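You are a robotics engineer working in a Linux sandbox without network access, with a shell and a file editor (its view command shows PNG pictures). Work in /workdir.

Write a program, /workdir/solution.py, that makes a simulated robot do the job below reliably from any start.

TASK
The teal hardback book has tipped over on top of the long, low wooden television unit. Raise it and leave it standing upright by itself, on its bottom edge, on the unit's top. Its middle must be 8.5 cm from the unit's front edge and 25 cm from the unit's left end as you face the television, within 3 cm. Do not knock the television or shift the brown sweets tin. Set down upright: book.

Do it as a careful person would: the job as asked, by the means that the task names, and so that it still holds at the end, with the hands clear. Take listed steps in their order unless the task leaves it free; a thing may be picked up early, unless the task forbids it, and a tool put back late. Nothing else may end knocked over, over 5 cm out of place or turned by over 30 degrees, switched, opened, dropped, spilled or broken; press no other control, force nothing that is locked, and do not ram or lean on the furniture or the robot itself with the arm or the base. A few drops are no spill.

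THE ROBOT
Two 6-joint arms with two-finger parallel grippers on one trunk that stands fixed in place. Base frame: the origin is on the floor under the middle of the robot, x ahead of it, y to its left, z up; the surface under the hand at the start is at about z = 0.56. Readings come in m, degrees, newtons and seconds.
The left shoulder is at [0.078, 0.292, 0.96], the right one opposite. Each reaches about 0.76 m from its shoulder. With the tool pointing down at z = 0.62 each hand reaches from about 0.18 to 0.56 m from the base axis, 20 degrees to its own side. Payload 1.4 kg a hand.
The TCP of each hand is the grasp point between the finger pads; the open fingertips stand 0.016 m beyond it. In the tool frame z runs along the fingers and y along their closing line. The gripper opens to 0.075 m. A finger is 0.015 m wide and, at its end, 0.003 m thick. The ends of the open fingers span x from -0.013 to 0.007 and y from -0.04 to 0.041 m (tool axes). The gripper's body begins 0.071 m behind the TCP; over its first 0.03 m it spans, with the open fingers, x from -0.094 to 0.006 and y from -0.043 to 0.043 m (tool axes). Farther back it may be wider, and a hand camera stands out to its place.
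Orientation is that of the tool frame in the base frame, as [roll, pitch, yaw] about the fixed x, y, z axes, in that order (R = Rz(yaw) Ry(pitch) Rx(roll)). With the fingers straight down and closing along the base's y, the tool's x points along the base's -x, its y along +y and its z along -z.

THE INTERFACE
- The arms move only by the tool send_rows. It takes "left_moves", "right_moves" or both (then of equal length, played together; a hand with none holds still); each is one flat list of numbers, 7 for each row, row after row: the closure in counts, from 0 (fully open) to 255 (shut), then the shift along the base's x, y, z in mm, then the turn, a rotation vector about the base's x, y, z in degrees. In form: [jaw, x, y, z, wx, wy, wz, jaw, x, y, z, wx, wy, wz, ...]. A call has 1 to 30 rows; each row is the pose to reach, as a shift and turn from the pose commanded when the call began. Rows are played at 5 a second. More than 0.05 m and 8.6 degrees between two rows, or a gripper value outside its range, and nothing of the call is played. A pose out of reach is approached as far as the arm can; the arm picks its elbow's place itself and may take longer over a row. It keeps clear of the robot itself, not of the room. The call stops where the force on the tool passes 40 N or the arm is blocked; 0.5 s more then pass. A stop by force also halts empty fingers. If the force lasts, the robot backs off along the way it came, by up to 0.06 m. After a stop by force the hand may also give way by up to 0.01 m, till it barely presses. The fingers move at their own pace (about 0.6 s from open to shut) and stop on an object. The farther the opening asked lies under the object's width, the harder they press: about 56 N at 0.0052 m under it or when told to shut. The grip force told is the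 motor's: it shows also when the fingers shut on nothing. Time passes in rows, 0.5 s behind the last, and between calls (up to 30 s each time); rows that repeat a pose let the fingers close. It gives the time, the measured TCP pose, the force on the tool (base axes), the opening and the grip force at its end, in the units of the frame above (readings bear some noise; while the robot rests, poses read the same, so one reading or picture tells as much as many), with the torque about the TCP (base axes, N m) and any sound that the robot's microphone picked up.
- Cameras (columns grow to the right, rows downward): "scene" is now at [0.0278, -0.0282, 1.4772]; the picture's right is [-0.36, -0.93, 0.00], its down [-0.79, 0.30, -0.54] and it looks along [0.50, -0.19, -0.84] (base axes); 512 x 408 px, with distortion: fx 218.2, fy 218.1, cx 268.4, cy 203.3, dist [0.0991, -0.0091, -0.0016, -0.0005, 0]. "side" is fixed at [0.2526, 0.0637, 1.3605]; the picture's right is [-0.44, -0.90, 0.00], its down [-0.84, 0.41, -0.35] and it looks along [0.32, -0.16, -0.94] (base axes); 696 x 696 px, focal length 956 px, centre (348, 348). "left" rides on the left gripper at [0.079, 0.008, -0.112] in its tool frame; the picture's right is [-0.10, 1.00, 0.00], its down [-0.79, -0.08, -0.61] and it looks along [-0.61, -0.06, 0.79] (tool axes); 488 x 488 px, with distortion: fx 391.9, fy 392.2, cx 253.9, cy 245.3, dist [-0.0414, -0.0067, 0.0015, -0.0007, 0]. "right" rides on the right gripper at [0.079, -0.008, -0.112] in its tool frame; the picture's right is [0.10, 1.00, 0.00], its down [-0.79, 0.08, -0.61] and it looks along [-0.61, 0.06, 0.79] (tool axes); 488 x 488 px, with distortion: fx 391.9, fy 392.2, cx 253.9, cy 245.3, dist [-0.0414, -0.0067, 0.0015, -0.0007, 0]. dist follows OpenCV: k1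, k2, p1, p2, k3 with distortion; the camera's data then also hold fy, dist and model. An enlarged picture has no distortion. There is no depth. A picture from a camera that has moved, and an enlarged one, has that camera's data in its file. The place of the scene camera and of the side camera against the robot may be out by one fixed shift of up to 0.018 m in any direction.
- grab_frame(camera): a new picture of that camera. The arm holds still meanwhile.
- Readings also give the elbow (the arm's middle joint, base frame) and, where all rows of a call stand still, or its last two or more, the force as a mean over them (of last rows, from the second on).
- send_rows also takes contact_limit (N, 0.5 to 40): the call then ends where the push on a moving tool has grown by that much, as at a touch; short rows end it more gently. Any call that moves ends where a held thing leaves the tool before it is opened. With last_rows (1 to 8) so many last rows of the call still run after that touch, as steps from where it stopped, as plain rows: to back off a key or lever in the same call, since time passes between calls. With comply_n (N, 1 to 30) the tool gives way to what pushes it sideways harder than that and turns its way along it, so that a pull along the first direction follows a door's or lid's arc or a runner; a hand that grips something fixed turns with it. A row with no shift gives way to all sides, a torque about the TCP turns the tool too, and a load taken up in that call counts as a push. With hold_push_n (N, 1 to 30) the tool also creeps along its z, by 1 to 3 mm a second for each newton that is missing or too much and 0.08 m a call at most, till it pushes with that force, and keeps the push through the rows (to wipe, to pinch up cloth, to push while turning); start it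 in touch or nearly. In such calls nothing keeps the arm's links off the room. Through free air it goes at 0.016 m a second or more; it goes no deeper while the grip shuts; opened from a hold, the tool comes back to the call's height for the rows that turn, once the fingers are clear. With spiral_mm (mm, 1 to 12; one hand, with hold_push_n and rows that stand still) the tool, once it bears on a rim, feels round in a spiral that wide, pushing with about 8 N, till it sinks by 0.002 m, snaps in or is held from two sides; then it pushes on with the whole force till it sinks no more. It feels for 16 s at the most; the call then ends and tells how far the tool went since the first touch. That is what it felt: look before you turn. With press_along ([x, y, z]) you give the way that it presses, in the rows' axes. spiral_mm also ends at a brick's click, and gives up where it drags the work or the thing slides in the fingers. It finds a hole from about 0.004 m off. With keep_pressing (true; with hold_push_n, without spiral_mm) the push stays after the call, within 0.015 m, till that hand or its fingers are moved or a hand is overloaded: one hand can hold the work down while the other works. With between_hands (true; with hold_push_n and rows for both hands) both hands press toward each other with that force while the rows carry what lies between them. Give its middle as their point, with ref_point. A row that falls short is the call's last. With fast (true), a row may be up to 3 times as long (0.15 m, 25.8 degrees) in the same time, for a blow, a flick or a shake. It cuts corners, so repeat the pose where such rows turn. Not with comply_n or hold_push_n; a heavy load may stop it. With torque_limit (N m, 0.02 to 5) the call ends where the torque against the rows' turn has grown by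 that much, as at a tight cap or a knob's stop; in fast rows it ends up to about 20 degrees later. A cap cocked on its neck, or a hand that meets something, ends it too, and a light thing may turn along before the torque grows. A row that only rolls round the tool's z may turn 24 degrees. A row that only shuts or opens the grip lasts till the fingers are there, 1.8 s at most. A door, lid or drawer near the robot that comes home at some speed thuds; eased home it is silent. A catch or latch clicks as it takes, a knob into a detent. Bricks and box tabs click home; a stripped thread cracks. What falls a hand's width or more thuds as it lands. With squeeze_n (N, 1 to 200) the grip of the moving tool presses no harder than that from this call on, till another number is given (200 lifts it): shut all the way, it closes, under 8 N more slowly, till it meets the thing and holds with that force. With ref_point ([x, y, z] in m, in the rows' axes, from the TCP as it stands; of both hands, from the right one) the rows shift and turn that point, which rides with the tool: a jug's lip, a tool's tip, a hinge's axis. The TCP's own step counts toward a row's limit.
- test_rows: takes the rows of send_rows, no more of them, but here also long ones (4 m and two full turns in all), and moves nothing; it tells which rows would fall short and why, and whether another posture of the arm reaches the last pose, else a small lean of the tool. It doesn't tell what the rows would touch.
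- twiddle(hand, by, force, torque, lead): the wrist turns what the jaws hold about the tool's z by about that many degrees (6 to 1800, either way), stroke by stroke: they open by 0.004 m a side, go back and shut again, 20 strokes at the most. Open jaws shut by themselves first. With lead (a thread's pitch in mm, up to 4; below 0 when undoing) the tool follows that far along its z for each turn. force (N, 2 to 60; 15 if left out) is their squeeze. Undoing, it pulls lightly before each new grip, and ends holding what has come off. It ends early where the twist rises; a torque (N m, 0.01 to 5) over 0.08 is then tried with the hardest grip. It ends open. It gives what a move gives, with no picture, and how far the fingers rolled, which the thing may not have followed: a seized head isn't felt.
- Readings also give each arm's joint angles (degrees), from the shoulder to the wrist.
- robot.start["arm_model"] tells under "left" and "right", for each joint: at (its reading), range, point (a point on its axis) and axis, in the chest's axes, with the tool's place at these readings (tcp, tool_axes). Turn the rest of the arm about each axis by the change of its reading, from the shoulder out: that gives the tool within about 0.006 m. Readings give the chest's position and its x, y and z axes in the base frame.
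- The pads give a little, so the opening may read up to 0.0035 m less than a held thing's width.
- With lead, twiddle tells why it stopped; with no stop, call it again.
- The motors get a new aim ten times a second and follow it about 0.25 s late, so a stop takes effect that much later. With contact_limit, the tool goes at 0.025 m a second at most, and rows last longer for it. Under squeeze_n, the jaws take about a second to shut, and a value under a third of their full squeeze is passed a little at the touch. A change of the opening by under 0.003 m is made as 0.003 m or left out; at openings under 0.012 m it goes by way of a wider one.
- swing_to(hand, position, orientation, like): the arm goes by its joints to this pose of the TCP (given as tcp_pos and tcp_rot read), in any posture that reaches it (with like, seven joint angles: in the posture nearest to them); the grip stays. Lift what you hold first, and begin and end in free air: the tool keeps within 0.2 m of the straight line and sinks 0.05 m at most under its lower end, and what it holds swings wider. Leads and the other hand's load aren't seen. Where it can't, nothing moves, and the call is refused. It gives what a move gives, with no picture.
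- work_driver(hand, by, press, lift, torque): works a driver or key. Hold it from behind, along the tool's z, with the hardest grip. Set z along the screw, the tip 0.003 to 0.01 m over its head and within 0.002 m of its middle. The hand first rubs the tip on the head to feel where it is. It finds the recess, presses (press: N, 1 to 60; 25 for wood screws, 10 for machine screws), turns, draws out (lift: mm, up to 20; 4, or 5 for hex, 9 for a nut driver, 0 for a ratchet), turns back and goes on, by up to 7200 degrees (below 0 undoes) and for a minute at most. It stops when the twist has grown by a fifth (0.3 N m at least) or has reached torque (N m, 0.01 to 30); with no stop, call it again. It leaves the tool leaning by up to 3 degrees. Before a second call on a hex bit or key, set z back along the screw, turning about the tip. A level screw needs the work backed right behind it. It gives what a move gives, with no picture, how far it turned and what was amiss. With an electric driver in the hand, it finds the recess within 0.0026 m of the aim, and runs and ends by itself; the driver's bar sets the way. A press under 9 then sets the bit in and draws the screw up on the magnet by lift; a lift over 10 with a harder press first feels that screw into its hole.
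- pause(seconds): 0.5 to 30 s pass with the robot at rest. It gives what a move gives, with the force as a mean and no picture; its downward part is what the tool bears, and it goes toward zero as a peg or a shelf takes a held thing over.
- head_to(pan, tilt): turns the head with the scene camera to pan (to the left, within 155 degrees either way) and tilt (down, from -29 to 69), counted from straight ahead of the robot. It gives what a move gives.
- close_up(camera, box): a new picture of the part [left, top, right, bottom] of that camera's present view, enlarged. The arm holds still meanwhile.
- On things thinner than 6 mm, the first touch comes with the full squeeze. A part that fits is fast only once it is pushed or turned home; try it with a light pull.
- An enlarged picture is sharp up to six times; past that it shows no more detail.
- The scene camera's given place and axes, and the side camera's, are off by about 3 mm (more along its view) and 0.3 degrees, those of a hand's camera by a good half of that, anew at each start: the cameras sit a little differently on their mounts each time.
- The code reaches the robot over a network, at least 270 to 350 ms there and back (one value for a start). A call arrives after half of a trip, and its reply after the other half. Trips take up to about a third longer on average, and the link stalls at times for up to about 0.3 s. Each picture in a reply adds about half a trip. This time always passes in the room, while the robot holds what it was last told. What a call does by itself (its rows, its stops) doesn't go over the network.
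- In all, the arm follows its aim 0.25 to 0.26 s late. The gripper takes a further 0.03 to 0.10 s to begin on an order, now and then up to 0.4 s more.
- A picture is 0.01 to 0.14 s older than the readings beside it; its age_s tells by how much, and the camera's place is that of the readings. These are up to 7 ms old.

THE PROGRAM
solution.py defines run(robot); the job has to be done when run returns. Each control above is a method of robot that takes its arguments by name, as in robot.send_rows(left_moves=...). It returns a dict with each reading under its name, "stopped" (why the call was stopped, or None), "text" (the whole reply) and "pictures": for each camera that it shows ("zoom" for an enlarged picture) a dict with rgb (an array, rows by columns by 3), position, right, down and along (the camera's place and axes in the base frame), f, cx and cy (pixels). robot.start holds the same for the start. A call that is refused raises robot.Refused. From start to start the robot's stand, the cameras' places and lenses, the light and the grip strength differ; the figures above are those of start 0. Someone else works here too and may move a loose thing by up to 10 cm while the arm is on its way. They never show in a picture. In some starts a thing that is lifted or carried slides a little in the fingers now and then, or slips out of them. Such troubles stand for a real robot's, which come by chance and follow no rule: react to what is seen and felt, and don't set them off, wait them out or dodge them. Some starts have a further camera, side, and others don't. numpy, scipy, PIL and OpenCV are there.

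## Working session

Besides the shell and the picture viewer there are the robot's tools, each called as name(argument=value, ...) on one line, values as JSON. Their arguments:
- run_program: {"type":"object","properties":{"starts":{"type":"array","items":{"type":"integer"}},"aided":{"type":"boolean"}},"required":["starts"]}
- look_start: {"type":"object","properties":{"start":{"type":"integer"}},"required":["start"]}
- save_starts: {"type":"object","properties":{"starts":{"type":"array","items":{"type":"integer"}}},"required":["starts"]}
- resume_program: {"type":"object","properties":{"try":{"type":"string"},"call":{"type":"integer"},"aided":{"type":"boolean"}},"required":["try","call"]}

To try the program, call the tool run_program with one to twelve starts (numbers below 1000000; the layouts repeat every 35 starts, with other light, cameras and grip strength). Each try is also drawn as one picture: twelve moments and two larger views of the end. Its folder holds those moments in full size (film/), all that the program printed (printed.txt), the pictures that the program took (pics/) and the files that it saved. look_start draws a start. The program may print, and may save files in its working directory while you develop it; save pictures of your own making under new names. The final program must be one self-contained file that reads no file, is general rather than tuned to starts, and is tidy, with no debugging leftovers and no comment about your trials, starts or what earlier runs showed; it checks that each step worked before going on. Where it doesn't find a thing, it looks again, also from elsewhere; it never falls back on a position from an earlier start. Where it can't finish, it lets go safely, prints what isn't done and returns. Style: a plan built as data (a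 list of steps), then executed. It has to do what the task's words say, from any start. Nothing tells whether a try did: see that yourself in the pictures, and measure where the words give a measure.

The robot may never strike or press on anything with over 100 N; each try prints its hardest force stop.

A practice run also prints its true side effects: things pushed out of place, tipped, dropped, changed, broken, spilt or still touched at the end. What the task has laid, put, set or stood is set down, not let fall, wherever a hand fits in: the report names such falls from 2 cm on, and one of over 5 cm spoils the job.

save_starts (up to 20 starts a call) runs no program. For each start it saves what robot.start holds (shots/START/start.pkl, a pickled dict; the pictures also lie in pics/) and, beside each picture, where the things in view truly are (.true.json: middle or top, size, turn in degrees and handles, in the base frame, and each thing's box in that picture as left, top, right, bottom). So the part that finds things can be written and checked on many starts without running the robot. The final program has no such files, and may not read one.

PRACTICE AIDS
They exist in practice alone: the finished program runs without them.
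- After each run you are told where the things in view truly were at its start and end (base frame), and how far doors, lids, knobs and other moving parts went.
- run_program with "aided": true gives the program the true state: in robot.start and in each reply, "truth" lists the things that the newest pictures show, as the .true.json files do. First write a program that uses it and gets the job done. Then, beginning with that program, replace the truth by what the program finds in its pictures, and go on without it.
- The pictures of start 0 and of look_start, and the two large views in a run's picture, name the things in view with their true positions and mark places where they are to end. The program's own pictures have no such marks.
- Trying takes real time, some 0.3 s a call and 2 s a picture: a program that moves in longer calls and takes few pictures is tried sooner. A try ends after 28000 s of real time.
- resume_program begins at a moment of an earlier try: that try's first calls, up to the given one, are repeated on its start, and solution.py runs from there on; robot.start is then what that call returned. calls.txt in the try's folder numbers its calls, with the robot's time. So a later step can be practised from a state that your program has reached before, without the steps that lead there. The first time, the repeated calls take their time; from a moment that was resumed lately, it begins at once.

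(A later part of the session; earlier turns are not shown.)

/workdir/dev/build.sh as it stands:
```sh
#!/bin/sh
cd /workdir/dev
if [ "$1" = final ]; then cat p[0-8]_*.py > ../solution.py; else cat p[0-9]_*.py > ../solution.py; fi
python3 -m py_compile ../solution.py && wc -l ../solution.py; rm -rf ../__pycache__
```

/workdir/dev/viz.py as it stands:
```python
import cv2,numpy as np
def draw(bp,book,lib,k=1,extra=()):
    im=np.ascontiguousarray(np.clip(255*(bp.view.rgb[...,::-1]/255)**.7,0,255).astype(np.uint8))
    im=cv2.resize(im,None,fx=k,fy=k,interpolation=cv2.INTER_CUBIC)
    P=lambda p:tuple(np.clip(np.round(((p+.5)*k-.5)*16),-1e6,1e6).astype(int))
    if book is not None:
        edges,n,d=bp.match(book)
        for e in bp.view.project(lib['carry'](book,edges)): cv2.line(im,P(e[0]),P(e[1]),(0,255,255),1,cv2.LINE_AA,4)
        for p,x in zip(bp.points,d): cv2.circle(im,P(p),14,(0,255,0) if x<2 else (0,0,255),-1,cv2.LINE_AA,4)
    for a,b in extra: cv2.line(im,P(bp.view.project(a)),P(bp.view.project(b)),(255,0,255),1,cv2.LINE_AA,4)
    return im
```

```bash
cd /workdir && cat dev/p1_vision.py dev/p2_room.py
```

```text
# ---------------------------------------------------------------- pictures

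class View:
    """A picture without distortion and colour cast, and the camera that took it."""

    def __init__(self, picture, gains, shift=0):
        self.position = np.array(picture["position"], float) + shift
        self.axes = np.array([picture["right"], picture["down"], picture["along"]], float)
        self.f, self.centre = picture["f"], np.array([picture["cx"], picture["cy"]], float)
        rgb = np.ascontiguousarray(picture["rgb"])
        if "dist" in picture:
            K = np.array([[self.f, 0, self.centre[0]], [0, self.f, self.centre[1]], [0, 0, 1]])
            rgb = cv2.undistort(rgb, K, np.array(picture["dist"], float))
        self.rgb = rgb.astype(np.float32) * np.float32(gains)
        self.smooth = cv2.GaussianBlur(self.rgb, (0, 0), 0.9)
        self.r, self.g, self.b = np.log(self.smooth + 6).transpose(2, 0, 1)

    def project(self, points):
        local = (np.asarray(points) - self.position) @ self.axes.T
        return self.centre + self.f * local[..., :2] / np.maximum(local[..., 2:], 0.01)

    def rays(self, pixels):
        flat = (np.asarray(pixels, float) - self.centre) / self.f
        return np.concatenate([flat, np.ones_like(flat[..., :1])], -1) @ self.axes

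    def at_height(self, pixels, z):
        rays = self.rays(pixels)
        return self.position + rays * (z - self.position[2]) / np.minimum(rays[..., 2:], -0.05)

    def sample(self, image, points):
        """The picture's values where the points show; nan outside it."""
        uv = self.project(points).astype(np.float32)
        return cv2.remap(image.astype(np.float32), uv[..., 0], uv[..., 1], cv2.INTER_LINEAR,
                         borderMode=cv2.BORDER_CONSTANT, borderValue=(np.nan,) * 4)

    def teal(self):
        ramp = lambda value, low, high: np.clip((value - low) / (high - low), 0, 1)
        return (ramp(np.minimum(self.g, self.b + 0.05) - self.r, 0.05, 0.27)
                * ramp(self.b - self.g, 0.32, 0.16))

    def wood(self):
        return (self.r - self.b > 0.24) & (self.r - self.g > 0.06)

    def blue(self):
        return (self.b - self.g > 0.3) & (self.b - self.r > 0.7)


def grey_gains(rgb):
    """Colour gains that make the commonest nearly grey shade in the picture grey."""
    small = cv2.blur(np.ascontiguousarray(rgb).astype(np.float32), (5, 5))[::3, ::3].reshape(-1, 3)
    small = np.log(small[(small.min(1) > 18) & (small.max(1) < 245)])
    tint = small[:, [0, 2]] - small[:, [1]]
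    cast = np.zeros(2)
    for reach in (0.25, 0.15, 0.1, 0.07):
        near = np.linalg.norm(tint - cast, axis=1) < reach
        if near.sum() > 30:
            cast = np.median(tint[near], axis=0)
    return np.exp([-cast[0], 0, -cast[1]])


def blobs(mask, least):
    """The mask's connected parts of at least so many pixels, the largest first."""
    count, labels, stats, _ = cv2.connectedComponentsWithStats(mask.astype(np.uint8))
    order = 1 + np.argsort(-stats[1:, cv2.CC_STAT_AREA])
    return [labels == i for i in order if stats[i, cv2.CC_STAT_AREA] >= least]


def pixels_of(mask):
    return np.argwhere(mask)[:, ::-1].astype(float)


def outline(score, mask, most):
    """Points on the mask's outer border, where the score passes a half, and their outward normals."""
    borders, _ = cv2.findContours(mask.astype(np.uint8), cv2.RETR_EXTERNAL, cv2.CHAIN_APPROX_NONE)
    points = np.concatenate(borders)[:, 0]
    height, width = mask.shape
    points = points[(points > 2).all(1) & (points < [width - 3, height - 3]).all(1)]
    points = points[::len(points) // most + 1]
    soft = cv2.GaussianBlur(score.astype(np.float32), (0, 0), 1.2)
    slope = np.stack(np.gradient(soft)[::-1], -1)[points[:, 1], points[:, 0]]
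    steep = np.linalg.norm(slope, axis=1)
    points, normals = points[steep > 0.04], -slope[steep > 0.04] / steep[steep > 0.04, None]
    return points + 0.5 * normals, normals


# ---------------------------------------------------------------- finding the book

def teal_edges(eye):
    """Where teal ends on the book, seen from the eye (book's axes): (end, end, a teal point)."""
    w, h, t = HALF
    hinge = ROUND - w
    sides = [(np.array([hinge, h]), np.array([w, h]), np.array([0, 1.])),
             (np.array([hinge, -h]), np.array([w, -h]), np.array([0, -1.])),
             (np.array([w, -h]), np.array([w, h]), np.array([1., 0]))]
    edges = []

    def add(a, b, z, inward):
        edges.append([[*a, z], [*b, z], np.array([*(a + b) / 2, z]) + 0.002 * np.array(inward)])

    for s in (1, -1):
        cover_seen = s * eye[2] > t
        for a, b, out in sides:
            side_seen = (eye[:2] - a) @ out > 0
            if cover_seen and side_seen:
                add(a, b, s * (t - BOARD), (0, 0, s))
            elif cover_seen:
                add(a, b, s * t, (*-out, 0))
            elif side_seen:
                add(a, b, s * t, (0, 0, -s))
                add(a - SQUARE * out, b - SQUARE * out, s * (t - BOARD), (0, 0, s))
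    arc = np.array([[hinge + 0.01, t], [hinge, t], [-w, 0.35 * t], [-w, -0.35 * t], [hinge, -t], [hinge + 0.01, -t]])
    facets = [(a, b, unit([b[1] - a[1], a[0] - b[0]])) for a, b in zip(arc, arc[1:])]
    seen = [(eye[[0, 2]] - a) @ out > 0 for a, _, out in facets]
    for i in range(4):
        if seen[i] != seen[i + 1]:
            x, z = arc[i + 1]
            inside = arc[i] if seen[i] else arc[i + 2]
            edges.append([[x, -h, z], [x, h, z], [inside[0], 0, inside[1]]])
    for (a, b, out), facet_seen in zip(facets[1:4], seen[1:4]):
        for s in (1, -1):
            if facet_seen or s * eye[1] > h:
                middle = (a + b) / 2
                inside = [middle[0], s * (h - 0.002), middle[1]] if facet_seen else [middle[0] + 0.002, s * h, middle[1]]
                edges.append([[a[0], s * h, a[1]], [b[0], s * h, b[1]], inside])
    return np.array(edges)


class BookPicture:
    """The teal outline in one view, to which the book's pose is fitted.

    Hollows in the outline count by `hollows` only, as printing and fingers make some of them.
    """

    def __init__(self, view, hollows=0.4):
        self.view = view
        score = view.teal()
        by_screen = cv2.dilate(view.blue().astype(np.uint8), np.ones((9, 9), np.uint8)) > 0
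        self.parts = [part for part in blobs(score > 0.5, 25) if by_screen[part].mean() < 0.6]
        self.mask = np.any([np.zeros(score.shape, bool), *self.parts], axis=0)
        self.dark_wood = view.wood() & (view.g < np.median(view.g[view.wood()]) + 0.2)
        if self.parts:
            self.points, self.normals = outline(score, self.mask, 420)
            hull = cv2.convexHull(pixels_of(self.mask).astype(np.int32))
            self.weight = np.array([1 if cv2.pointPolygonTest(hull, point, True) < 2.5 else hollows
                                    for point in self.points.tolist()])

    def lines(self, book, edges):
        a, b, inside = self.view.project(carry(book, edges)).transpose(1, 0, 2)
        length = np.linalg.norm(b - a, axis=1) + 1e-6
        along = (b - a) / length[:, None]
        out = along[:, ::-1] * [1, -1]
        out *= np.where(((inside - a) * out).sum(1) > 0, -1, 1)[:, None]
        return a, along, length, out

    def match(self, book):
        """For each outline point the nearest edge that faces its way, and how far off it is."""
        edges = teal_edges(carry(inverse(book), self.view.position))
        a, along, length, out = self.lines(book, edges)
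        offset = self.points[:, None] - a
        run = (offset * along).sum(2)
        distance = np.hypot((offset * out).sum(2), run - np.clip(run, 0, length))
        distance[self.normals @ out.T < 0.7] = 1e3
        return edges, distance.argmin(1), distance.min(1)

    def misfit(self, book, edges, nearest):
        a, along, length, out = (part[nearest] for part in self.lines(book, edges))
        run = ((self.points - a) * along).sum(1)
        return np.stack([((self.points - a) * out).sum(1), 0.5 * (run - np.clip(run, 0, length))])

    def fit(self, guess, prior, reach):
        """Fit the pose, starting with matches up to `reach` metres off; prior(pose) gives more residuals."""
        book = guess
        scale = max(reach * self.view.f / np.linalg.norm(guess[:3, 3] - self.view.position), 1.5)
        steps = np.diag([1e-4] * 3 + [0.02] * 3)
        for scale in [*np.geomspace(scale, 1.2, 14), 1.2, 1.2, 1.2]:
            edges, nearest, distance = self.match(book)
            weight = 0.5 * self.weight / scale / (1 + (distance / scale) ** 2)

            def residuals(T):
                return np.concatenate([(self.misfit(T, edges, nearest) * weight).ravel(), prior(T)])

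            now = residuals(book)
            J = np.array([residuals(nudged(book, s[:3], s[3:])) - now for s in steps]).T
            damping = np.diag(np.diag(steps) / np.repeat([0.05, 15], 3)) ** 2
            change = -steps @ np.linalg.solve(J.T @ J + damping, J.T @ now)
            book = nudged(book, change[:3], change[3:])
        return book

    def silhouette(self, book):
        mask = np.zeros(self.mask.shape, np.uint8)
        corners = np.clip(self.view.project(carry(book, CORNERS)), -5000, 5000)
        cv2.fillConvexPoly(mask, cv2.convexHull(np.round(corners).astype(np.int32)), 1)
        return mask

    def cost(self, book):
        """Grows with the outline's distance from the model, and where the model hides wood that shows."""
        inside = cv2.erode(self.silhouette(book), np.ones((7, 7), np.uint8)) > 0
        return (0.25 * self.weight ** 2 @ np.log1p(np.minimum(self.match(book)[2], 12) ** 2)
                + 300 * (inside & self.dark_wood).sum() / self.mask.sum())

    def support(self, book):
        """The share of the outline on the model's edges, and of the teal inside the model."""
        inside = cv2.dilate(self.silhouette(book), np.ones((5, 5), np.uint8)) > 0
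        return np.average(self.match(book)[2] < 2, weights=self.weight ** 2), (inside & self.mask).sum() / self.mask.sum()

    def shows(self, book, share=0.6):
        """Whether the teal is a book of this pose, of whose outline at least that share is in plain view."""
        return bool(self.parts) and np.all(np.array(self.support(book)) > [share, 0.93])


def near(guess, shift, spin):
    """A prior that keeps a pose near the guess."""
    def prior(T):
        moved, turned = gap(guess, T)
        return np.concatenate([moved / shift, turned / spin])
    return prior


def lowest(book):
    return carry(book, CORNERS)[:, 2].min()


def resting(height, slack):
    """A prior that keeps the book's lowest corner on the top."""
    return lambda T: np.array([(lowest(T) - height) / slack])


def starting_poses(picture, height):
    """Rough poses of a book that rests on the top where the teal shows: lying, propped or standing."""
    spot = pixels_of(blobs(picture.mask, 1)[0]).mean(0)
    stances = [turn(lean * Y) for lean in (0, 20, -20)] + [turn(90 * X), turn(90 * Y)]
    for stance, yaw in itertools.product(stances, range(0, 180, 20)):
        rotation = turn(yaw * Z) @ stance
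        yield pose(rotation, picture.view.at_height(spot, height - lowest(pose(rotation))))


def best_fit(picture, starts, prior, reach):
    """The best fit from these starts, then from round about it: the covers' thin edges leave false fits close by."""
    if not picture.parts:
        raise Trouble("nothing teal is in view")

    def best(guesses, reach):
        return min((picture.fit(guess, prior, reach) for guess in guesses),
                   key=lambda T: picture.cost(T) + (prior(T) ** 2).sum())

    book = best(starts, reach)
    return best([book] + [nudged(book, spin=4 * sign * axis) for sign in (1, -1) for axis in book[:3, :3].T], 0.006)


def find_book(picture, height, slack):
    """The pose of the book that rests on the top."""
    prior = resting(height, slack)
    book = best_fit(picture, starting_poses(picture, height), prior, 0.05)
    return best_fit(picture, [right_way_round(picture.view, book)], prior, 0.006)


def face(view, book, xs, ys, side):
    """The picture laid flat on one of the covers: (brightness, teal), by rows of y and columns of x."""
    x, y = np.meshgrid(xs, ys)
    points = carry(book, np.stack([x, y, np.full_like(x, side * HALF[2])], -1))
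    return view.sample(view.g, points), view.sample(view.teal(), points)


def right_way_round(view, book):
    """Turn the fit so that it has the hinge's groove at the spine and any printing on the front cover."""
    side = np.sign(carry(inverse(book), view.position)[2])
    xs, ys = np.arange(-74, 75) / 1000, np.linspace(-0.1, 0.1, 60)
    shade, teal = face(view, book, xs, ys, side)
    profile = np.nan_to_num(np.nanmedian(np.where(teal > 0.5, shade, np.nan), axis=0))
    groove = np.minimum(np.roll(profile, 4), np.roll(profile, -4)) - profile
    if groove[-18:-4].max() > groove[4:18].max():
        book = book @ pose(turn(180 * Z))
    printed = np.nanmean((teal < 0.5) & (shade > np.nanmedian(shade) + 0.25)) > 0.02
    if printed != (side > 0):
        book = book @ pose(turn(180 * X))
    return book


# ---------------------------------------------------------------- finding the furniture

def densest(values, width):
    """The middle of the window of this width that holds most values, and which values those are."""
    if len(values) == 0:
        return 0.0, np.zeros(0, bool)
    ordered = np.sort(values)
    first = np.argmax(np.searchsorted(ordered, ordered + width) - np.arange(len(ordered)))
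    inside = (values >= ordered[first]) & (values < ordered[first] + width)
    return values[inside].mean(), inside


def find_unit(view, height, spot):
    """The unit's frame and depth, from its outline against the walls and the seam at its front edge."""
    tint = cv2.GaussianBlur(view.r - view.b, (0, 0), 1.2)
    wood = view.wood() & (view.g < np.percentile(view.g, 75))
    parts = blobs(cv2.morphologyEx(wood.astype(np.uint8), cv2.MORPH_OPEN, np.ones((3, 3))), 1500)
    if not parts:
        raise Trouble("no wooden top is in view")
    pixels, normals = outline(wood, np.any(parts, axis=0), 4000)
    beyond = np.clip(np.round(pixels + 5 * normals).astype(int), 0, np.array(wood.shape[::-1]) - 1)
    against_wall = np.abs(tint[beyond[:, 1], beyond[:, 0]]) < 0.2
    pixels, normals = pixels[against_wall], normals[against_wall]
    points = view.at_height(pixels, height)[:, :2] - spot[:2]
    tangents = view.at_height(pixels + normals[:, ::-1] * [1, -1], height)[:, :2] - spot[:2] - points
    outward = tangents[:, ::-1] * [1, -1] / np.linalg.norm(tangents, axis=1)[:, None]
    eye = view.position[:2] - spot[:2]

    def side(out, among):
        facing = among & (outward @ out > 0.8) & (points @ out > 0)
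        offset, inside = densest(points[facing] @ out, 0.006)
        return offset, points[facing][inside]

    def sides(yaw):
        along, inward = turn(yaw * Z)[:2, :2].T
        back, on_back = side(inward, True)
        end, on_end = side(-along, np.abs(points @ inward - back + 0.15) < 0.16)
        return (end, on_end, back, on_back), np.sqrt(len(on_end) * len(on_back)) * (eye @ inward < 0)

    yaw = max(np.arange(0, 360, 0.5), key=lambda yaw: sides(yaw)[1])
    end, on_end, back, on_back = sides(yaw)[0]
    if min(len(on_end), len(on_back)) < 30 or np.linalg.norm(on_end[:, None] - on_back, axis=2).min() > 0.04:
        raise Trouble("the corner of the unit's left end and back edge doesn't show")
    frame = pose(turn(yaw * Z), [*spot[:2], height]) @ pose(position=[-end, back, 0])

    xs, ys = np.meshgrid(np.arange(0.01, 0.5, 0.002), np.arange(-0.7, -0.25, 0.001))
    best = (0, None)
    for slant in np.arange(-2, 2.1, 0.25):
        tilted = frame @ pose(turn(slant * Z))
        grid = carry(tilted, np.stack([xs, ys, 0 * xs], -1))
        shade, wooden = view.sample(view.g, grid), view.sample(wood, grid) > 0.5
        seam = np.minimum(np.roll(shade, 5, 0), np.roll(shade, -5, 0)) - shade
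        seam = np.where(np.roll(wooden, 5, 0) & np.roll(wooden, -5, 0), np.clip(np.nan_to_num(seam), 0, 0.3), 0).sum(1)
        if seam.max() > best[0]:
            best = (seam.max(), carry(tilted, [0.2, ys[seam.argmax(), 0], 0]), slant)
    if best[0] < 7:
        raise Trouble("the unit's front edge doesn't show")
    frame = frame @ pose(turn(best[2] / 2 * Z))
    end = np.median(carry(inverse(frame), np.c_[on_end + spot[:2], np.full(len(on_end), height)])[:, 0])
    depth = -carry(inverse(frame), best[1])[1]
    return frame @ pose(position=[end, -depth, 0]), depth


def find_television(view, frame):
    """The lower left corner of the television's screen, in the unit's frame."""
    parts = blobs(view.blue(), 150)
    if not parts:
        raise Trouble("the television isn't in view")
    pixels = pixels_of(np.any(parts, axis=0))
    front = np.percentile(carry(inverse(frame), view.at_height(pixels, frame[2, 3] + SCREEN_FOOT))[:, 1], 0.3)
    eye, rays = carry(inverse(frame), view.position), view.rays(pixels) @ frame[:3, :3]
    rays = rays[rays[:, 1] > 0.05]
    return np.array([np.percentile(eye[0] + rays[:, 0] * (front - eye[1]) / rays[:, 1], 0.3), front])


def find_tin(picture, book, frame, depth):
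    """Two corners of a box round the tin, in the unit's frame: its red lid shows, or else the book hides it."""
    view, cell = picture.view, 0.002
    xs, ys = np.meshgrid(np.arange(-0.04, 0.5, cell), np.arange(-0.04, depth, cell))
    grid = carry(frame, np.stack([xs, ys, np.full_like(xs, TIN[2])], -1))
    redness = view.r - view.g
    red = view.sample(redness, grid) > 1.5 * np.median(redness[view.wood()]) + 0.12
    if red.sum() < 10:
        return None
    bare = ~(view.sample(picture.silhouette(book), grid) > 0.5)
    score = cv2.blur(np.where(red, 40.0, -1.0 * bare), tuple(np.round(TIN[:2] / cell).astype(int)))
    best = score > score.max() - 0.01
    return np.percentile(np.c_[xs[best], ys[best]], [0, 100], axis=0) + np.outer([-1, 1], TIN[:2] / 2 + 0.004)
```

```bash
cd /workdir && cat dev/p3_arm.py dev/lib.py dev/show.py; dev/build.sh
```

```text
# ---------------------------------------------------------------- the arms' shape and reach

LOW, HIGH = np.array([-148, -88, 18, -88, 2, -118.]), np.array([173, 118, 175, 88, 178, 118.])
UPPER, FORE, WRIST, TOOL = 0.264, np.array([0.245, 0, 0.06]), 0.074, np.array([0.044, 0, 0.1663])
GIVE = np.array([0.72, 0.8, 0.88, 5.6, 6, 5.7])       # degrees per N m by which the motors yield
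FLEX = np.array([0, 0.25, 0.3, 0, 0, 0])              # and by which the joints yield beyond their readings
FRICTION = np.array([0.1, 0.6, 0.4, 0.3, 0.25, 0.25])  # degrees by which a moving joint trails
WEIGHT = 7.0                                          # the book's, in N
OPENING, TIP = 0.075, np.array([-0.002, 0, 0.016])    # the jaws' widest; the fingertips in the tool's axes
HAND_BALLS = np.array([[-0.02, 0.05, -0.055, 0.024], [-0.02, -0.05, -0.055, 0.024], [-0.065, 0.055, -0.07, 0.025],
                       [-0.065, -0.055, -0.07, 0.025], [-0.015, 0.025, -0.088, 0.024], [-0.015, -0.025, -0.088, 0.024],
                       [-0.075, 0, -0.095, 0.03], [-0.044, 0, -0.125, 0.036], [-0.044, 0, -0.17, 0.036],
                       [0.03, 0, -0.12, 0.014], [0.083, 0, -0.117, 0.022]])     # x, y, z, radius in the tool's axes
FINGERS = np.array([[x, side * (OPENING / 2 + y), z]
                    for z in np.arange(0.016, -0.05, -0.008) for side in (1, -1)
                    for x in np.array([np.interp(z, [-0.06, 0, 0.016], edge) for edge in
                                       ([-0.045, -0.013, -0.007], [0.007, 0.007, 0.003])])
                    for y in (0, np.interp(z, [-0.018, 0.016], [0.022, 0.003]))])


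def mirror(hand):
    return 1 if hand == "right" else -1


def shoulder(hand):
    return np.array([0.06, -0.3 * mirror(hand), 0.96])


def about(axis, degrees):
    return turn(np.asarray(degrees)[..., None] * axis)


def chain(hand, q):
    """For rows of joint angles: the tool's poses, and balls (middles, radii) that cover arm and hand."""
    q, side = np.atleast_2d(q), mirror(hand)
    R = about(Z, side * q[:, 0])
    root = shoulder(hand) + 0.02 * R[:, :, 0]
    R = R @ about(Y, q[:, 1])
    elbow = root + UPPER * R[:, :, 2]
    R = R @ about(Y, q[:, 2] - 90)
    crook, wrist = elbow + R @ [0.04, 0, 0.06], elbow + R @ FORE
    R = R @ about(Y, q[:, 3])
    knuckle, motor = wrist + WRIST * R[:, :, 0], wrist + R @ [WRIST, 0, 0.06]
    R = R @ about(Z, side * (90 - q[:, 4])) @ about(X, side * q[:, 5]) @ turn(90 * Y)
    tools = np.tile(np.eye(4), (len(q), 1, 1))
    tools[:, :3, :3], tools[:, :3, 3] = R, knuckle + R @ TOOL
    links = [root + (elbow - root) * k for k in (0.4, 0.7, 1)] + [crook + (wrist - crook) * k for k in (0, 0.33, 0.66, 1)]
    middles = np.concatenate([np.stack(links + [motor], 1), carry_all(tools, HAND_BALLS[:, :3])], 1)
    return tools, middles, np.array([0.05, 0.05, 0.06, 0.05, 0.04, 0.04, 0.048, 0.04, *HAND_BALLS[:, 3]])


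def carry_all(poses, points):
    return np.einsum("nij,kj->nki", poses[:, :3, :3], points) + poses[:, None, :3, 3]


def joints_for(hand, tools):
    """Joint angles for tool poses, and how far they are from the arm's limits (degrees; 2 mm count as one)."""
    side, x, z = mirror(hand), tools[..., :3, 0], tools[..., :3, 2]
    knuckle = tools[..., :3, 3] - tools[..., :3, :3] @ TOOL - shoulder(hand)
    heading = np.arctan2(knuckle[..., 1], knuckle[..., 0])
    ahead = np.stack([np.cos(heading), np.sin(heading), 0 * heading], -1)
    across = np.cross(Z, ahead)
    dot = lambda a, b: (a * b).sum(-1)
    pitch = np.arctan2(-z[..., 2], dot(z, ahead))
    out, up = dot(knuckle, ahead) - 0.02 - WRIST * np.cos(pitch), knuckle[..., 2] + WRIST * np.sin(pitch)
    fore, span = np.linalg.norm(FORE), np.maximum(np.hypot(out, up), 0.02)
    corner = lambda a, b, c: np.degrees(np.arccos(np.clip((a * a + b * b - c * c) / (2 * a * b), -1, 1)))
    lift = 90 - np.degrees(np.arctan2(up, out)) - corner(UPPER, span, fore)
    bend = 180 - corner(UPPER, fore, span) + np.degrees(np.arctan2(FORE[2], FORE[0]))
    level = np.cross(across, np.cos(pitch)[..., None] * ahead - np.sin(pitch)[..., None] * Z)
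    q = np.stack([side * np.degrees(heading), lift, bend, (np.degrees(pitch) - lift - bend + 270) % 360 - 180,
                  90 - side * np.degrees(np.arcsin(np.clip(dot(z, across), -1, 1))),
                  side * np.degrees(np.arctan2(dot(x, np.cross(z, level)), dot(x, level)))], -1)
    spare = np.minimum(q - LOW + [0, 0, 90, 0, 0, 0], HIGH - q).min(-1)
    return q, np.minimum(spare, 500 * (UPPER + fore - span))


def torques(hand, q, point, force):
    """The joints' torques with which this point of the tool exerts the force."""
    places = lambda angles: carry_all(chain(hand, angles)[0], point[None])[:, 0]
    return np.stack([((places(q + 0.1 * joint) - places(q)) * force).sum(1) for joint in np.eye(6)], 1) / np.radians(0.1)


# ---------------------------------------------------------------- what is in the way

def box(frame, low, high):
    """An obstacle: the transform to its middle's axes, and its half size."""
    low, high = np.array(low, float), np.array(high, float)
    return inverse(frame @ pose(position=(low + high) / 2)), (high - low) / 2


def distance(obstacle, points):
    beyond = np.abs(carry(obstacle[0], points)) - obstacle[1]
    return np.linalg.norm(np.maximum(beyond, 0), axis=-1) + np.minimum(beyond.max(-1), 0)


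def clearance(obstacles, points):
    return np.min([distance(obstacle, points) for obstacle in obstacles], axis=0)


def hidden(eye, points, middles, radii):
    """Which of the points the balls hide from the eye."""
    rays = points - eye
    length = np.linalg.norm(rays, axis=-1, keepdims=True)
    run = (rays / length) @ (middles - eye).T
    return ((((middles - eye) ** 2).sum(-1) - run ** 2 < radii ** 2) & (run < length) & (run > 0)).any(-1)


BOOK_SKIN = np.array(list(itertools.product(*(np.linspace(-h, h, n) for h, n in zip(HALF, (7, 9, 2))))))
TRUNK = [box(np.eye(4), [-0.08, -0.41, 0.84], [0.16, 0.41, 0.9]), box(np.eye(4), [-0.12, -0.12, 0], [0.12, 0.12, 0.9]),
         box(np.eye(4), [-0.07, -0.05, 0.9], [0.03, 0.05, 1.55])]


class Room:
    """The unit and what stands on it and round it."""

    def __init__(self, frame, depth, screen, tin):
        self.frame, self.depth, self.screen, self.tin = frame, depth, screen, tin

    def solids(self):
        """What the hand works close to: the unit with its doors and handles, and the tin."""
        found = [box(self.frame, [0, -0.02, -0.6], [2, self.depth, 0]), box(self.frame, [0, -0.055, -0.6], [2, 0, -0.04])]
        if self.tin is not None:
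            found.append(box(self.frame, [*self.tin[0], 0], [*self.tin[1], TIN[2]]))
        return found

    def shunned(self):
        """What gets a wide berth: the television and its feet, the walls of the corner, and the robot's trunk."""
        left, front = self.screen
        return [box(self.frame, [left - 0.015, front - 0.005, 0], [2, front + 0.07, 0.5]),
                box(self.frame, [left + 0.06, front - 0.075, 0], [2, front + 0.1, 0.05]),
                box(self.frame, [-1, self.depth - 0.03, -0.6], [2, 2, 2]),
                box(self.frame, [-1, -2, -0.6], [-0.17, 2, 2])] + TRUNK

    def shifted(self, shift):
        return Room(nudged(self.frame, shift), self.depth, self.screen, self.tin)

    def standing(self, yaw):
        """The book upright at its place; the top's rounded front edge ends a little inside the seam."""
        return self.frame @ pose(turn(yaw * Z) @ turn(90 * X), [GOAL[0], GOAL[1] + 0.005, HALF[1]])


def arm_clearance(hand, q, obstacles):
    tools, middles, radii = chain(hand, q)
    return np.concatenate([clearance(obstacles, middles) - radii, clearance(obstacles, carry_all(tools, FINGERS[:8]))], 1)


def short_of(values, wanted):
    return (np.maximum(wanted - values, 0) ** 2).reshape(len(values), -1).sum(1)


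def smooth_path(start, end, penalty, count=25):
    """A short, smooth path of joint angles that keeps penalty(rows of angles) small."""
    def whole(inner):
        return np.vstack([start, inner.reshape(-1, 6), end])

    def cost(inner):
        path = whole(inner)
        steps, q = np.diff(path, axis=0), path[1:-1]
        tried = penalty(np.concatenate([q] + [q + 0.01 * joint for joint in np.eye(6)])).reshape(7, -1)
        outside = np.maximum(q - HIGH + 7, 0) - np.maximum(LOW + [7, 7, 14, 7, 7, 7] - q, 0)
        slope = (tried[1:] - tried[0]).T / 0.01 + 2 * (steps[:-1] - steps[1:]) + 4 * outside
        return (steps ** 2).sum() + tried[0].sum() + 2 * (outside ** 2).sum(), slope.ravel()

    first = np.linspace(start, end, count)[1:-1]
    return whole(minimize(cost, first.ravel(), jac=True, method="L-BFGS-B", options={"maxiter": 150}).x)


def free_path(hand, start, end, room, book):
    """A path for the empty hand, or None."""
    solids = room.solids() + [box(book, -HALF, HALF)]
    ends = np.array([start, end])
    berths = [np.minimum(wanted, arm_clearance(hand, ends, things).min(0))
              for things, wanted in ((solids, 0.04), (room.shunned(), 0.06))]

    def penalty(q):
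        return 4e5 * (short_of(arm_clearance(hand, q, solids), berths[0])
                      + short_of(arm_clearance(hand, q, room.shunned()), berths[1]))

    path = smooth_path(start, end, penalty)
    least = np.minimum(0.012, np.minimum(*berths) - 0.004)
    return path if (arm_clearance(hand, path, solids + room.shunned()) > least).all() else None


def carrying_path(hand, start, end, room, in_hand):
    """A path on which the book stays low over the unit's top and touches nothing, or None."""
    def books(q):
        return chain(hand, q)[0] @ in_hand

    def penalty(q):
        skin = carry_all(books(q), BOOK_SKIN)
        middle = carry(inverse(room.frame), skin.mean(1))
        over = np.c_[middle[:, :2] - [0.12, 0.075], 0.05 - skin[..., 2].min(1) + room.frame[2, 3]]
        return (4e5 * (short_of(arm_clearance(hand, q, room.solids()), 0.03)
                       + short_of(arm_clearance(hand, q, room.shunned()), 0.045)
                       + short_of(clearance(room.solids(), skin).min(1), 0.025)
                       + short_of(clearance(room.solids()[2:] + room.shunned(), skin).min(1), 0.042))
                + 5e4 * short_of(over, 0))

    path = smooth_path(start, end, penalty)
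    skin = carry_all(books(path[2:-2]), BOOK_SKIN)
    safe = (clearance(room.solids(), skin).min() > 0.005 and clearance(room.shunned(), skin).min() > 0.02
            and arm_clearance(hand, path[2:-2], room.solids() + room.shunned()).min() > 0.01)
    return path if safe and (path > LOW).all() and (path < HIGH).all() else None


import glob,pickle,time,sys,warnings
warnings.simplefilter('ignore')
exec(''.join(open(f).read() for f in sorted(glob.glob('/workdir/dev/p[0-8]_*.py'))))
import kin
np.set_printoptions(precision=3,suppress=True,linewidth=220)
th=np.radians(18.5); _w=np.array([np.cos(th),0,-np.sin(th)]); _h=np.array([0,-1.,0]); BK=pose(np.c_[_w,_h,np.cross(_w,_h)],[.164,.111,.04])
def true_room(s):
    O,U=kin.unit_frame(s); F=pose(U,O-.01*U[:,1])
    return Room(F,.42,np.array([.395,.195]),np.array([[.03,.115],[.135,.195]])),F@BK
def describe(g,book,room):
    z=g.held[:3,2]; sk=turn_of(inverse(g.held)@g.entry)
    return f"{g.hand[0]} x{g.held[0,3]*1000:4.0f} slant{np.degrees(np.arctan2(z[0],-z[1])):4.0f} way{g.held[2,1]:3.0f} skew{sk[0]:4.0f}{sk[2]:4.0f} shift{g.entry[2,3]*1000:3.0f} room{jaw_room(g.entry[None],book,room)[1][0]*1000:3.0f} pick{min(joints_for(g.hand,book@g.entry)[1],joints_for(g.hand,book@g.outside())[1]):3.0f} yaw{g.yaw:4.0f} lean{g.lean:3.0f} place{joints_for(g.hand,letting_go(placed(room,g.yaw,g.lean),g.lean,g.held))[1]:3.0f} cost{g.cost:5.1f}"
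def load(run):
    L=pickle.load(open(glob.glob(f'/workdir/runs/{run}*/log.pkl')[0],'rb'))
    for l in L: l['pic']['rgb']=cv2.imdecode(l['pic']['rgb'],1)
    return L
def view_of(l):
    return View(l['pic'],grey_gains(l['pic']['rgb'][-110:])) if l['cam'] in('left','right') else View(l['pic'],l['gains'],l['shift'])
EYE=np.array([.03,0,1.48])
def placings_for(room): return {h:placing_costs(h,room,EYE,holds()) for h in('left','right')}
def flat(room,x,y,yaw=0,up=-1):
    return room.frame@pose(turn(yaw*Z)@(turn(180*X) if up<0 else turn(180*Z)),[x,y,HALF[2]])
exec(open('/workdir/dev/lib.py').read())
import viz
from mont import mont
L=load(sys.argv[1]); sel=sys.argv[2] if len(sys.argv)>2 else 'all'; w=int(sys.argv[3]) if len(sys.argv)>3 else 390
if sel!='all':
    want=set()
    for part in sel.split(','):
        a,*b=part.split('-'); want|=set(range(int(a),int(b[0] if b else a)+1))
    L=[l for l in L if l['n'] in want]
else: L=[l for l in L if l['cam']!='scene']
ims=[]
for l in L:
    bp=BookPicture(view_of(l)); im=viz.draw(bp,l.get('fit') if bp.parts else None,globals())
    im=cv2.resize(im,None,fx=w/im.shape[1],fy=w/im.shape[1],interpolation=cv2.INTER_AREA)
    cv2.putText(im,l['tag'],(3,14),0,.5,(0,255,255),1); ims.append(im)
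mont(ims,'/workdir/dev/m1.png',min(len(L),2000//w),w)
1362 ../solution.py
```

run_program(starts=[5,12,0], aided=true)

```text
start 5: the program ran to its end; ended at 145 s after 52 calls; force stops 0; side effects: none; picture: runs/011_start5/film.png
truly, at the start (base frame, m): book middle [0.643, -0.033, 0.6], turned 43.0 degrees; television middle [0.289, -0.513, 0.8], turned -137.0 degrees; television plug middle [0.755, -0.355, 0.78], turned -137.0 degrees; television cord middle [0.605, -0.423, 0.592]; sweets tin middle [0.735, -0.008, 0.577], turned 133.0 degrees
truly, at the end (base frame, m): book middle [0.542, -0.069, 0.677], turned 161.0 degrees
truly, parts that move: toy cupboard left door turns from 0 (shut) to 100 (open) degrees: 0 at the start, 0 to 0 on the way, 0 at the end; toy cupboard right door turns from 0 (shut) to 100 (open) degrees: 0 at the start, 0 to 0 on the way, 0 at the end
The book stands upright, 1.9 cm from its place.

start 12: the program ran to its end; ended at 231 s after 74 calls; force stops 0; side effects: books book5 on the floor; books book5 was dropped, not set down; picture: runs/011_start12/film.png
truly, at the start (base frame, m): book middle [0.652, -0.041, 0.6], turned 38.0 degrees; television middle [0.261, -0.492, 0.8], turned -142.0 degrees; television cord middle [0.583, -0.427, 0.592]; television plug middle [0.739, -0.371, 0.78], turned -142.0 degrees
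truly, at the end (base frame, m): book middle [0.342, 0.253, 0.016], turned 67.0 degrees; television rack top top [0.653, -0.019, 0.56], turned -142.0 degrees
truly, parts that move: toy cupboard left door turns from 0 (shut) to 100 (open) degrees: 0 at the start, 0 to 0 on the way, -0 at the end; toy cupboard right door turns from 0 (shut) to 100 (open) degrees: 0 at the start, 0 to 0 on the way, -0 at the end
Could not bring the hand to the book: the book is no longer where it was.
Could not draw the book over the front edge: nothing teal is in view.
Could not bring the hand to the book: the hand's camera doesn't see the book where it should be.
Not done: no finger gets behind the book, and it can't be slid to the edge

start 0: the program ran to its end; ended at 146 s after 40 calls; force stops 2, the hardest at 84 N; side effects: books book5 on the floor; books book5 was dropped, not set down; picture: runs/011_start0/film.png
truly, at the start (base frame, m): book middle [0.597, -0.013, 0.6], turned 39.0 degrees; television middle [0.217, -0.473, 0.8], turned -140.0 degrees; sweets tin middle [0.69, 0.006, 0.577], turned 130.0 degrees; television cord middle [0.537, -0.401, 0.592]
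truly, at the end (base frame, m): book middle [0.318, 0.175, 0.043], turned 83.0 degrees; television rack top top [0.597, 0.009, 0.56], turned -140.0 degrees; toy cupboard right door middle [0.358, -0.054, 0.332], turned to -0.0 degrees (shut 0.0, open 100.0); toy cupboard left door middle [0.55, 0.105, 0.332], turned to -0.0 degrees (shut 0.0, open 100.0); sweets tin middle [0.69, 0.006, 0.577], turned 130.0 degrees
truly, parts that move: toy cupboard left door turns from 0 (shut) to 100 (open) degrees: 0 at the start, 0 to 0 on the way, -0 at the end; toy cupboard right door turns from 0 (shut) to 100 (open) degrees: 0 at the start, 0 to 0 on the way, -0 at the end
Could not bring the hand to the book: the book is no longer where it was.
Could not draw the book over the front edge: the right arm was stopped: stopped in row 10 (right hand): the force on the tool passed its limit at 40 N (the readings are from after the stop); the commanded pose is now the measured one.
Not done: the right arm was stopped: stopped in row 23 (right hand): the force on the tool passed its limit at 84 N (the readings are from after the stop); the commanded pose is now the measured one
```

```bash
cd /workdir && cat runs/011_start12/trace.txt | cut -c1-260
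```

```text
* fold the arms out of the view (call 0)
     #2 l q[ 23.6 -14.3  64.4  -9.2  89.8  24.4] e[-0.4  0.7 -0.6  0.8 -0.2  0.4] mm[ 5.9 -1.3 -2.3] deg0.9 w75.1 F[0. 0. 0.]
     #4 r q[ 23.9 -14.2  64.2 -10.   90.2  24.3] e[-0.1  0.8 -0.8  0.   0.2  0.3] mm[3.6 0.6 1. ] deg0.3 w75.1 F[0. 0. 0.]
* find the book and the furniture (call 4)
   #10 measure c[166.3 112.7  42. ] up[-18.  -1. -72.] yaw-0 low-0.0 sup[0.96, 1.0] TRUE [0.652, -0.041, 0.6] yaw38.0 tilt90 z[0.56, 0.641]
   room [712.  159.5 556.6] depth 0.427 tv [398.9 198.1] tin [ 34.  110.5 144.  193.5]
* bring the hand to the book (call 10)
     #12 l q[ 15.   71.9 110.6 -60.9  64.6  43.7] e[-0.1 -0.4  0.4  0.4  0.1 -0.2] mm[-1.2  1.5  0.2] deg0.4 w75.1 F[0. 0. 0.]
   #13 check_unmoved c[166.3 112.7  42. ] up[-18.  -1. -72.] yaw-0 low-0.0 sup[0.0, 0.56] TRUE [0.645, -0.119, 0.576] yaw-147.0 tilt90 z[0.56, 0.592] tin [0.746, -0.024, 0.577]
   grasp left at[ 0.  97.5  0. ] slant5 way1 skew[-30.  -0.  10.] shift-4 yaw30 lean24 cost74.3
PRINT Could not bring the hand to the book: the book is no longer where it was.
     #14 l q[ 15.   71.9 110.6 -61.   64.6  43.7] e[-0.   0.  -0.  -0.1 -0.   0. ] mm[ 0.2 -0.1  0.3] deg0.1 w75.1 F[0. 0. 0.]
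     #15 l q[ 11.4  64.9 124.6 -66.2  61.8  41.7] e[0.4 0.3 0.2 0.2 0.6 0.4] mm[-3.4 -1.  -3.7] deg0.9 w75.1 F[0. 0. 0.]
     #17 l q[ 23.9 -15.5  65.1  -9.8  89.8  24. ] e[-0.1 -0.5  0.1  0.2 -0.2  0. ] mm[-3.9  1.6  1. ] deg0.3 w75.1 F[0. 0. 0.]
     #18 l q[ 23.9 -15.5  65.1  -9.8  89.8  24. ] e[-0.1 -0.5  0.1  0.2 -0.2  0. ] mm[-3.9  1.6  1. ] deg0.3 w75.1 F[0. 0. 0.]
* find the book and the furniture (call 18)
   #23 measure c[220.5 168.9  19.4] up[ -0.2  -0.7 -89.3] yaw-6 low1.6 sup[0.97, 1.0] TRUE [0.645, -0.119, 0.576] yaw-147.0 tilt90 z[0.56, 0.592]
   room [712.  159.5 556.6] depth 0.427 tv [398.9 198.1] tin [ 34.  110.5 142.  193.5]
* bring the fingertips over the cover (call 23)
     #24 r q[ 24.  -14.2  64.1 -10.1  90.2  24.3] e[ 0.   0.8 -0.9 -0.1  0.2  0.3] mm[2.5 0.7 1.9] deg0.4 w0.0 F[0. 0. 0.]
     #26 r q[ 23.   68.9  86.8  -8.2 102.8  79.3] e[ 0.1 -0.5  0.6  0.2 -0.1  0.2] mm[-2.7  0.6  1.2] deg0.3 w0.0 F[0. 0. 0.]
   #27 check_unmoved c[220.5 168.9  19.4] up[ -0.2  -0.7 -89.3] yaw-6 low1.6 sup[0.76, 1.0] TRUE [0.645, -0.119, 0.576] yaw-147.0 tilt90 z[0.56, 0.592] tin [0.746, -0.024, 0.577]
   stroke right [ 52.4  66.7 -28.6] z [-44.9  35.7 -81.9] shift [  0.  -94.5   0. ]
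* draw the book over the front edge (call 27)
     #28 r q[ 23.   76.7  81.4 -10.8 102.8  79.2] e[ 0.1 -0.1 -0.2  0.4 -0.1  0.1] mm[-0.1  1.7  1. ] deg0.2 w0.0 F[0. 0. 0.]
     #30 r q[ 22.8  75.   82.  -13.  102.   79.4] e[-0.1 -1.8  0.4 -1.8 -0.9  0.3] mm[12.8  7.6 19.3] deg3.4 w0.0 F[ -0.  -0. -15.]
     #31 r q[ 24.9  74.8  84.4 -16.5 105.7  83.1] e[-1.6 -1.1  0.4 -4.6  0.9  0.9] mm[26.6 -7.1 19.6] deg6.2 w0.0 F[ -4.4   5.5 -15. ]
   #32 find_again c[220.  169.4  18. ] up[ -0.5  -0.6 -89.3] yaw-6 low0.2 sup[0.75, 1.0] TRUE [0.645, -0.119, 0.576] yaw-16.0 tilt90 z[0.56, 0.592] tin [0.746, -0.024, 0.577]
     #33 r q[ 28.8  74.7  85.6 -18.  109.   86.8] e[-1.4 -0.5  0.  -6.   2.2  1.3] mm[31.4 -5.5 19.6] deg7.9 w0.0 F[ -4.4   5.5 -15. ]
   #34 find_again c[217.4 146.8  18. ] up[ -0.5  -0.6 -89.3] yaw-8 low0.1 sup[0.77, 1.0] TRUE [0.633, -0.1, 0.576] yaw-17.0 tilt90 z[0.56, 0.592] tin [0.746, -0.024, 0.577]
     #35 r q[ 32.5  74.3  86.7 -17.6 109.8  90. ] e[-1.5 -0.5  0.2 -6.2  1.1  1. ] mm[29.8 -1.8 19. ] deg7.5 w0.0 F[ -4.4   5.5 -15. ]
   #36 find_again c[218.3 117.1  18.1] up[ -0.5  -0.6 -89.2] yaw-10 low0.1 sup[0.76, 1.0] TRUE [0.615, -0.077, 0.576] yaw-64.0 tilt90 z[0.56, 0.592] tin [0.746, -0.024, 0.577]
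     #37 r q[ 36.3  74.3  86.2 -15.7 112.7  93.8] e[-1.6 -0.3 -0.4 -5.5  2.1  1.3] mm[32.5 -2.  18.9] deg7.8 w0.0 F[ -4.4   5.5 -15. ]
   #38 find_again c[218.9  93.9  18.1] up[ -0.5  -0.6 -89.2] yaw-12 low0.1 sup[0.8, 1.0] TRUE [0.6, -0.06, 0.576] yaw-21.0 tilt90 z[0.56, 0.592] tin [0.746, -0.024, 0.577]
     #39 r q[ 43.5  82.6  90.4   0.4 102.1  94.2] e[ 3.1  7.9  4.2  9.4 -9.7 -0.7] mm[-130.7  -44.2  -89.2] deg24.4 w0.0 F[ -4.4   5.5 -15. ]
   #40 find_again c[218.9  93.9  18.1] up[ -0.5  -0.6 -89.2] yaw-12 low0.1 sup[0.8, 1.0] TRUE [0.342, 0.253, 0.016] yaw67.0 tilt90 z[0.0, 0.032] tin [0.746, -0.024, 0.577]
PRINT Could not draw the book over the front edge: nothing teal is in view.
     #41 r q[ 43.7  83.5  90.6   0.6 101.9  94.2] e[ 0.2  0.9  0.2  0.2 -0.2  0. ] mm[-8.4 -5.2 -6.5] deg1.3 w0.0 F[0. 0. 0.]
     #42 r q[ 43.5  73.5  98.8   2.8 101.8  94. ] e[-0.2  0.3  0.2 -0.1 -0.1 -0.2] mm[-1.9 -3.2 -2.3] deg0.4 w0.0 F[0. 0. 0.]
     #44 r q[ 23.7 -15.4  64.9 -10.1  89.7  24.4] e[-0.3 -0.4 -0.1 -0.1 -0.3  0.4] mm[-4.7 -2.4  2.7] deg0.6 w0.0 F[0. 0. 0.]
     #45 r q[ 23.7 -15.5  65.  -10.5  89.6  23.8] e[-0.3 -0.5  0.  -0.5 -0.4 -0.2] mm[-6.  -3.1  3.8] deg1.1 w74.9 F[0. 0. 0.]
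* find the book and the furniture (call 45)
   #50 measure c[ 458.2 -377.8   89. ] up[-35.7  14.8 -50.5] yaw-144 low-0.0 sup[0.63, 1.0] TRUE [0.342, 0.253, 0.016] yaw67.0 tilt90 z[0.0, 0.032]
   room [712.  159.5 556.6] depth 0.427 tv [398.9 198.1] tin None
* bring the hand to the book (call 50)
     #52 r q[42.1 79.5 75.6  8.5 41.  31. ] e[-0.1 -0.3  0.7 -0.   0.3  0.3] mm[-0.1 -2.2 -0. ] deg0.7 w74.9 F[0. 0. 0.]
   #53 check_unmoved c[ 458.2 -377.8   89. ] up[-35.7  14.8 -50.5] yaw-144 low-0.0 sup[0.63, 1.0] TRUE [0.342, 0.253, 0.016] yaw67.0 tilt90 z[0.0, 0.032]
   #54 sight shift[0. 0. 0.] twist[0. 0. 0.] sup[0.02, 0.01]
   grasp right at[10.  97.5  0. ] slant55 way-1 skew[0. 0. 0.] shift0 yaw180 lean-0 cost2.1
PRINT Could not bring the hand to the book: the hand's camera doesn't see the book where it should be.
     #55 r q[42.  79.5 76.1  8.  41.  31. ] e[-0.1  0.   0.5 -0.5 -0.  -0. ] mm[-0.6 -1.6 -1.4] deg0.1 w74.9 F[0. 0. 0.]
     #56 r q[36.8 72.9 81.2 16.1 40.4 23.2] e[ 0.1  0.3  0.3 -0.1  0.6  0.2] mm[-2.4 -1.9 -4.1] deg0.9 w74.9 F[0. 0. 0.]
     #58 r q[ 24.2 -15.5  65.4 -10.5  90.3  23.9] e[ 0.2 -0.5  0.4 -0.5  0.3 -0.1] mm[-3.9 -1.7  1.6] deg0.6 w74.9 F[0. 0. 0.]
     #59 r q[ 24.2 -15.5  65.4 -10.5  90.3  23.9] e[ 0.2 -0.5  0.4 -0.5  0.3 -0.1] mm[-3.9 -1.7  1.6] deg0.6 w74.9 F[0. 0. 0.]
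* find the book and the furniture (call 59)
   #64 measure c[ 458.2 -377.8   89. ] up[-35.7  14.8 -50.5] yaw-144 low-0.0 sup[0.56, 1.0] TRUE [0.342, 0.253, 0.016] yaw67.0 tilt90 z[0.0, 0.032]
   #69 measure c[ 458.2 -377.8   89. ] up[-35.7  14.8 -50.5] yaw-144 low-0.0 sup[0.55, 1.0] TRUE [0.342, 0.253, 0.016] yaw67.0 tilt90 z[0.0, 0.032]
   #74 measure c[ 457.5 -372.7   86.5] up[-35.  -13.8  51.6] yaw-144 low-0.0 sup[0.61, 1.0] TRUE [0.342, 0.253, 0.016] yaw67.0 tilt90 z[0.0, 0.032]
   room [712.  159.5 556.6] depth 0.427 tv [398.9 198.1] tin None
PRINT Not done: no finger gets behind the book, and it can't be slid to the edge
```

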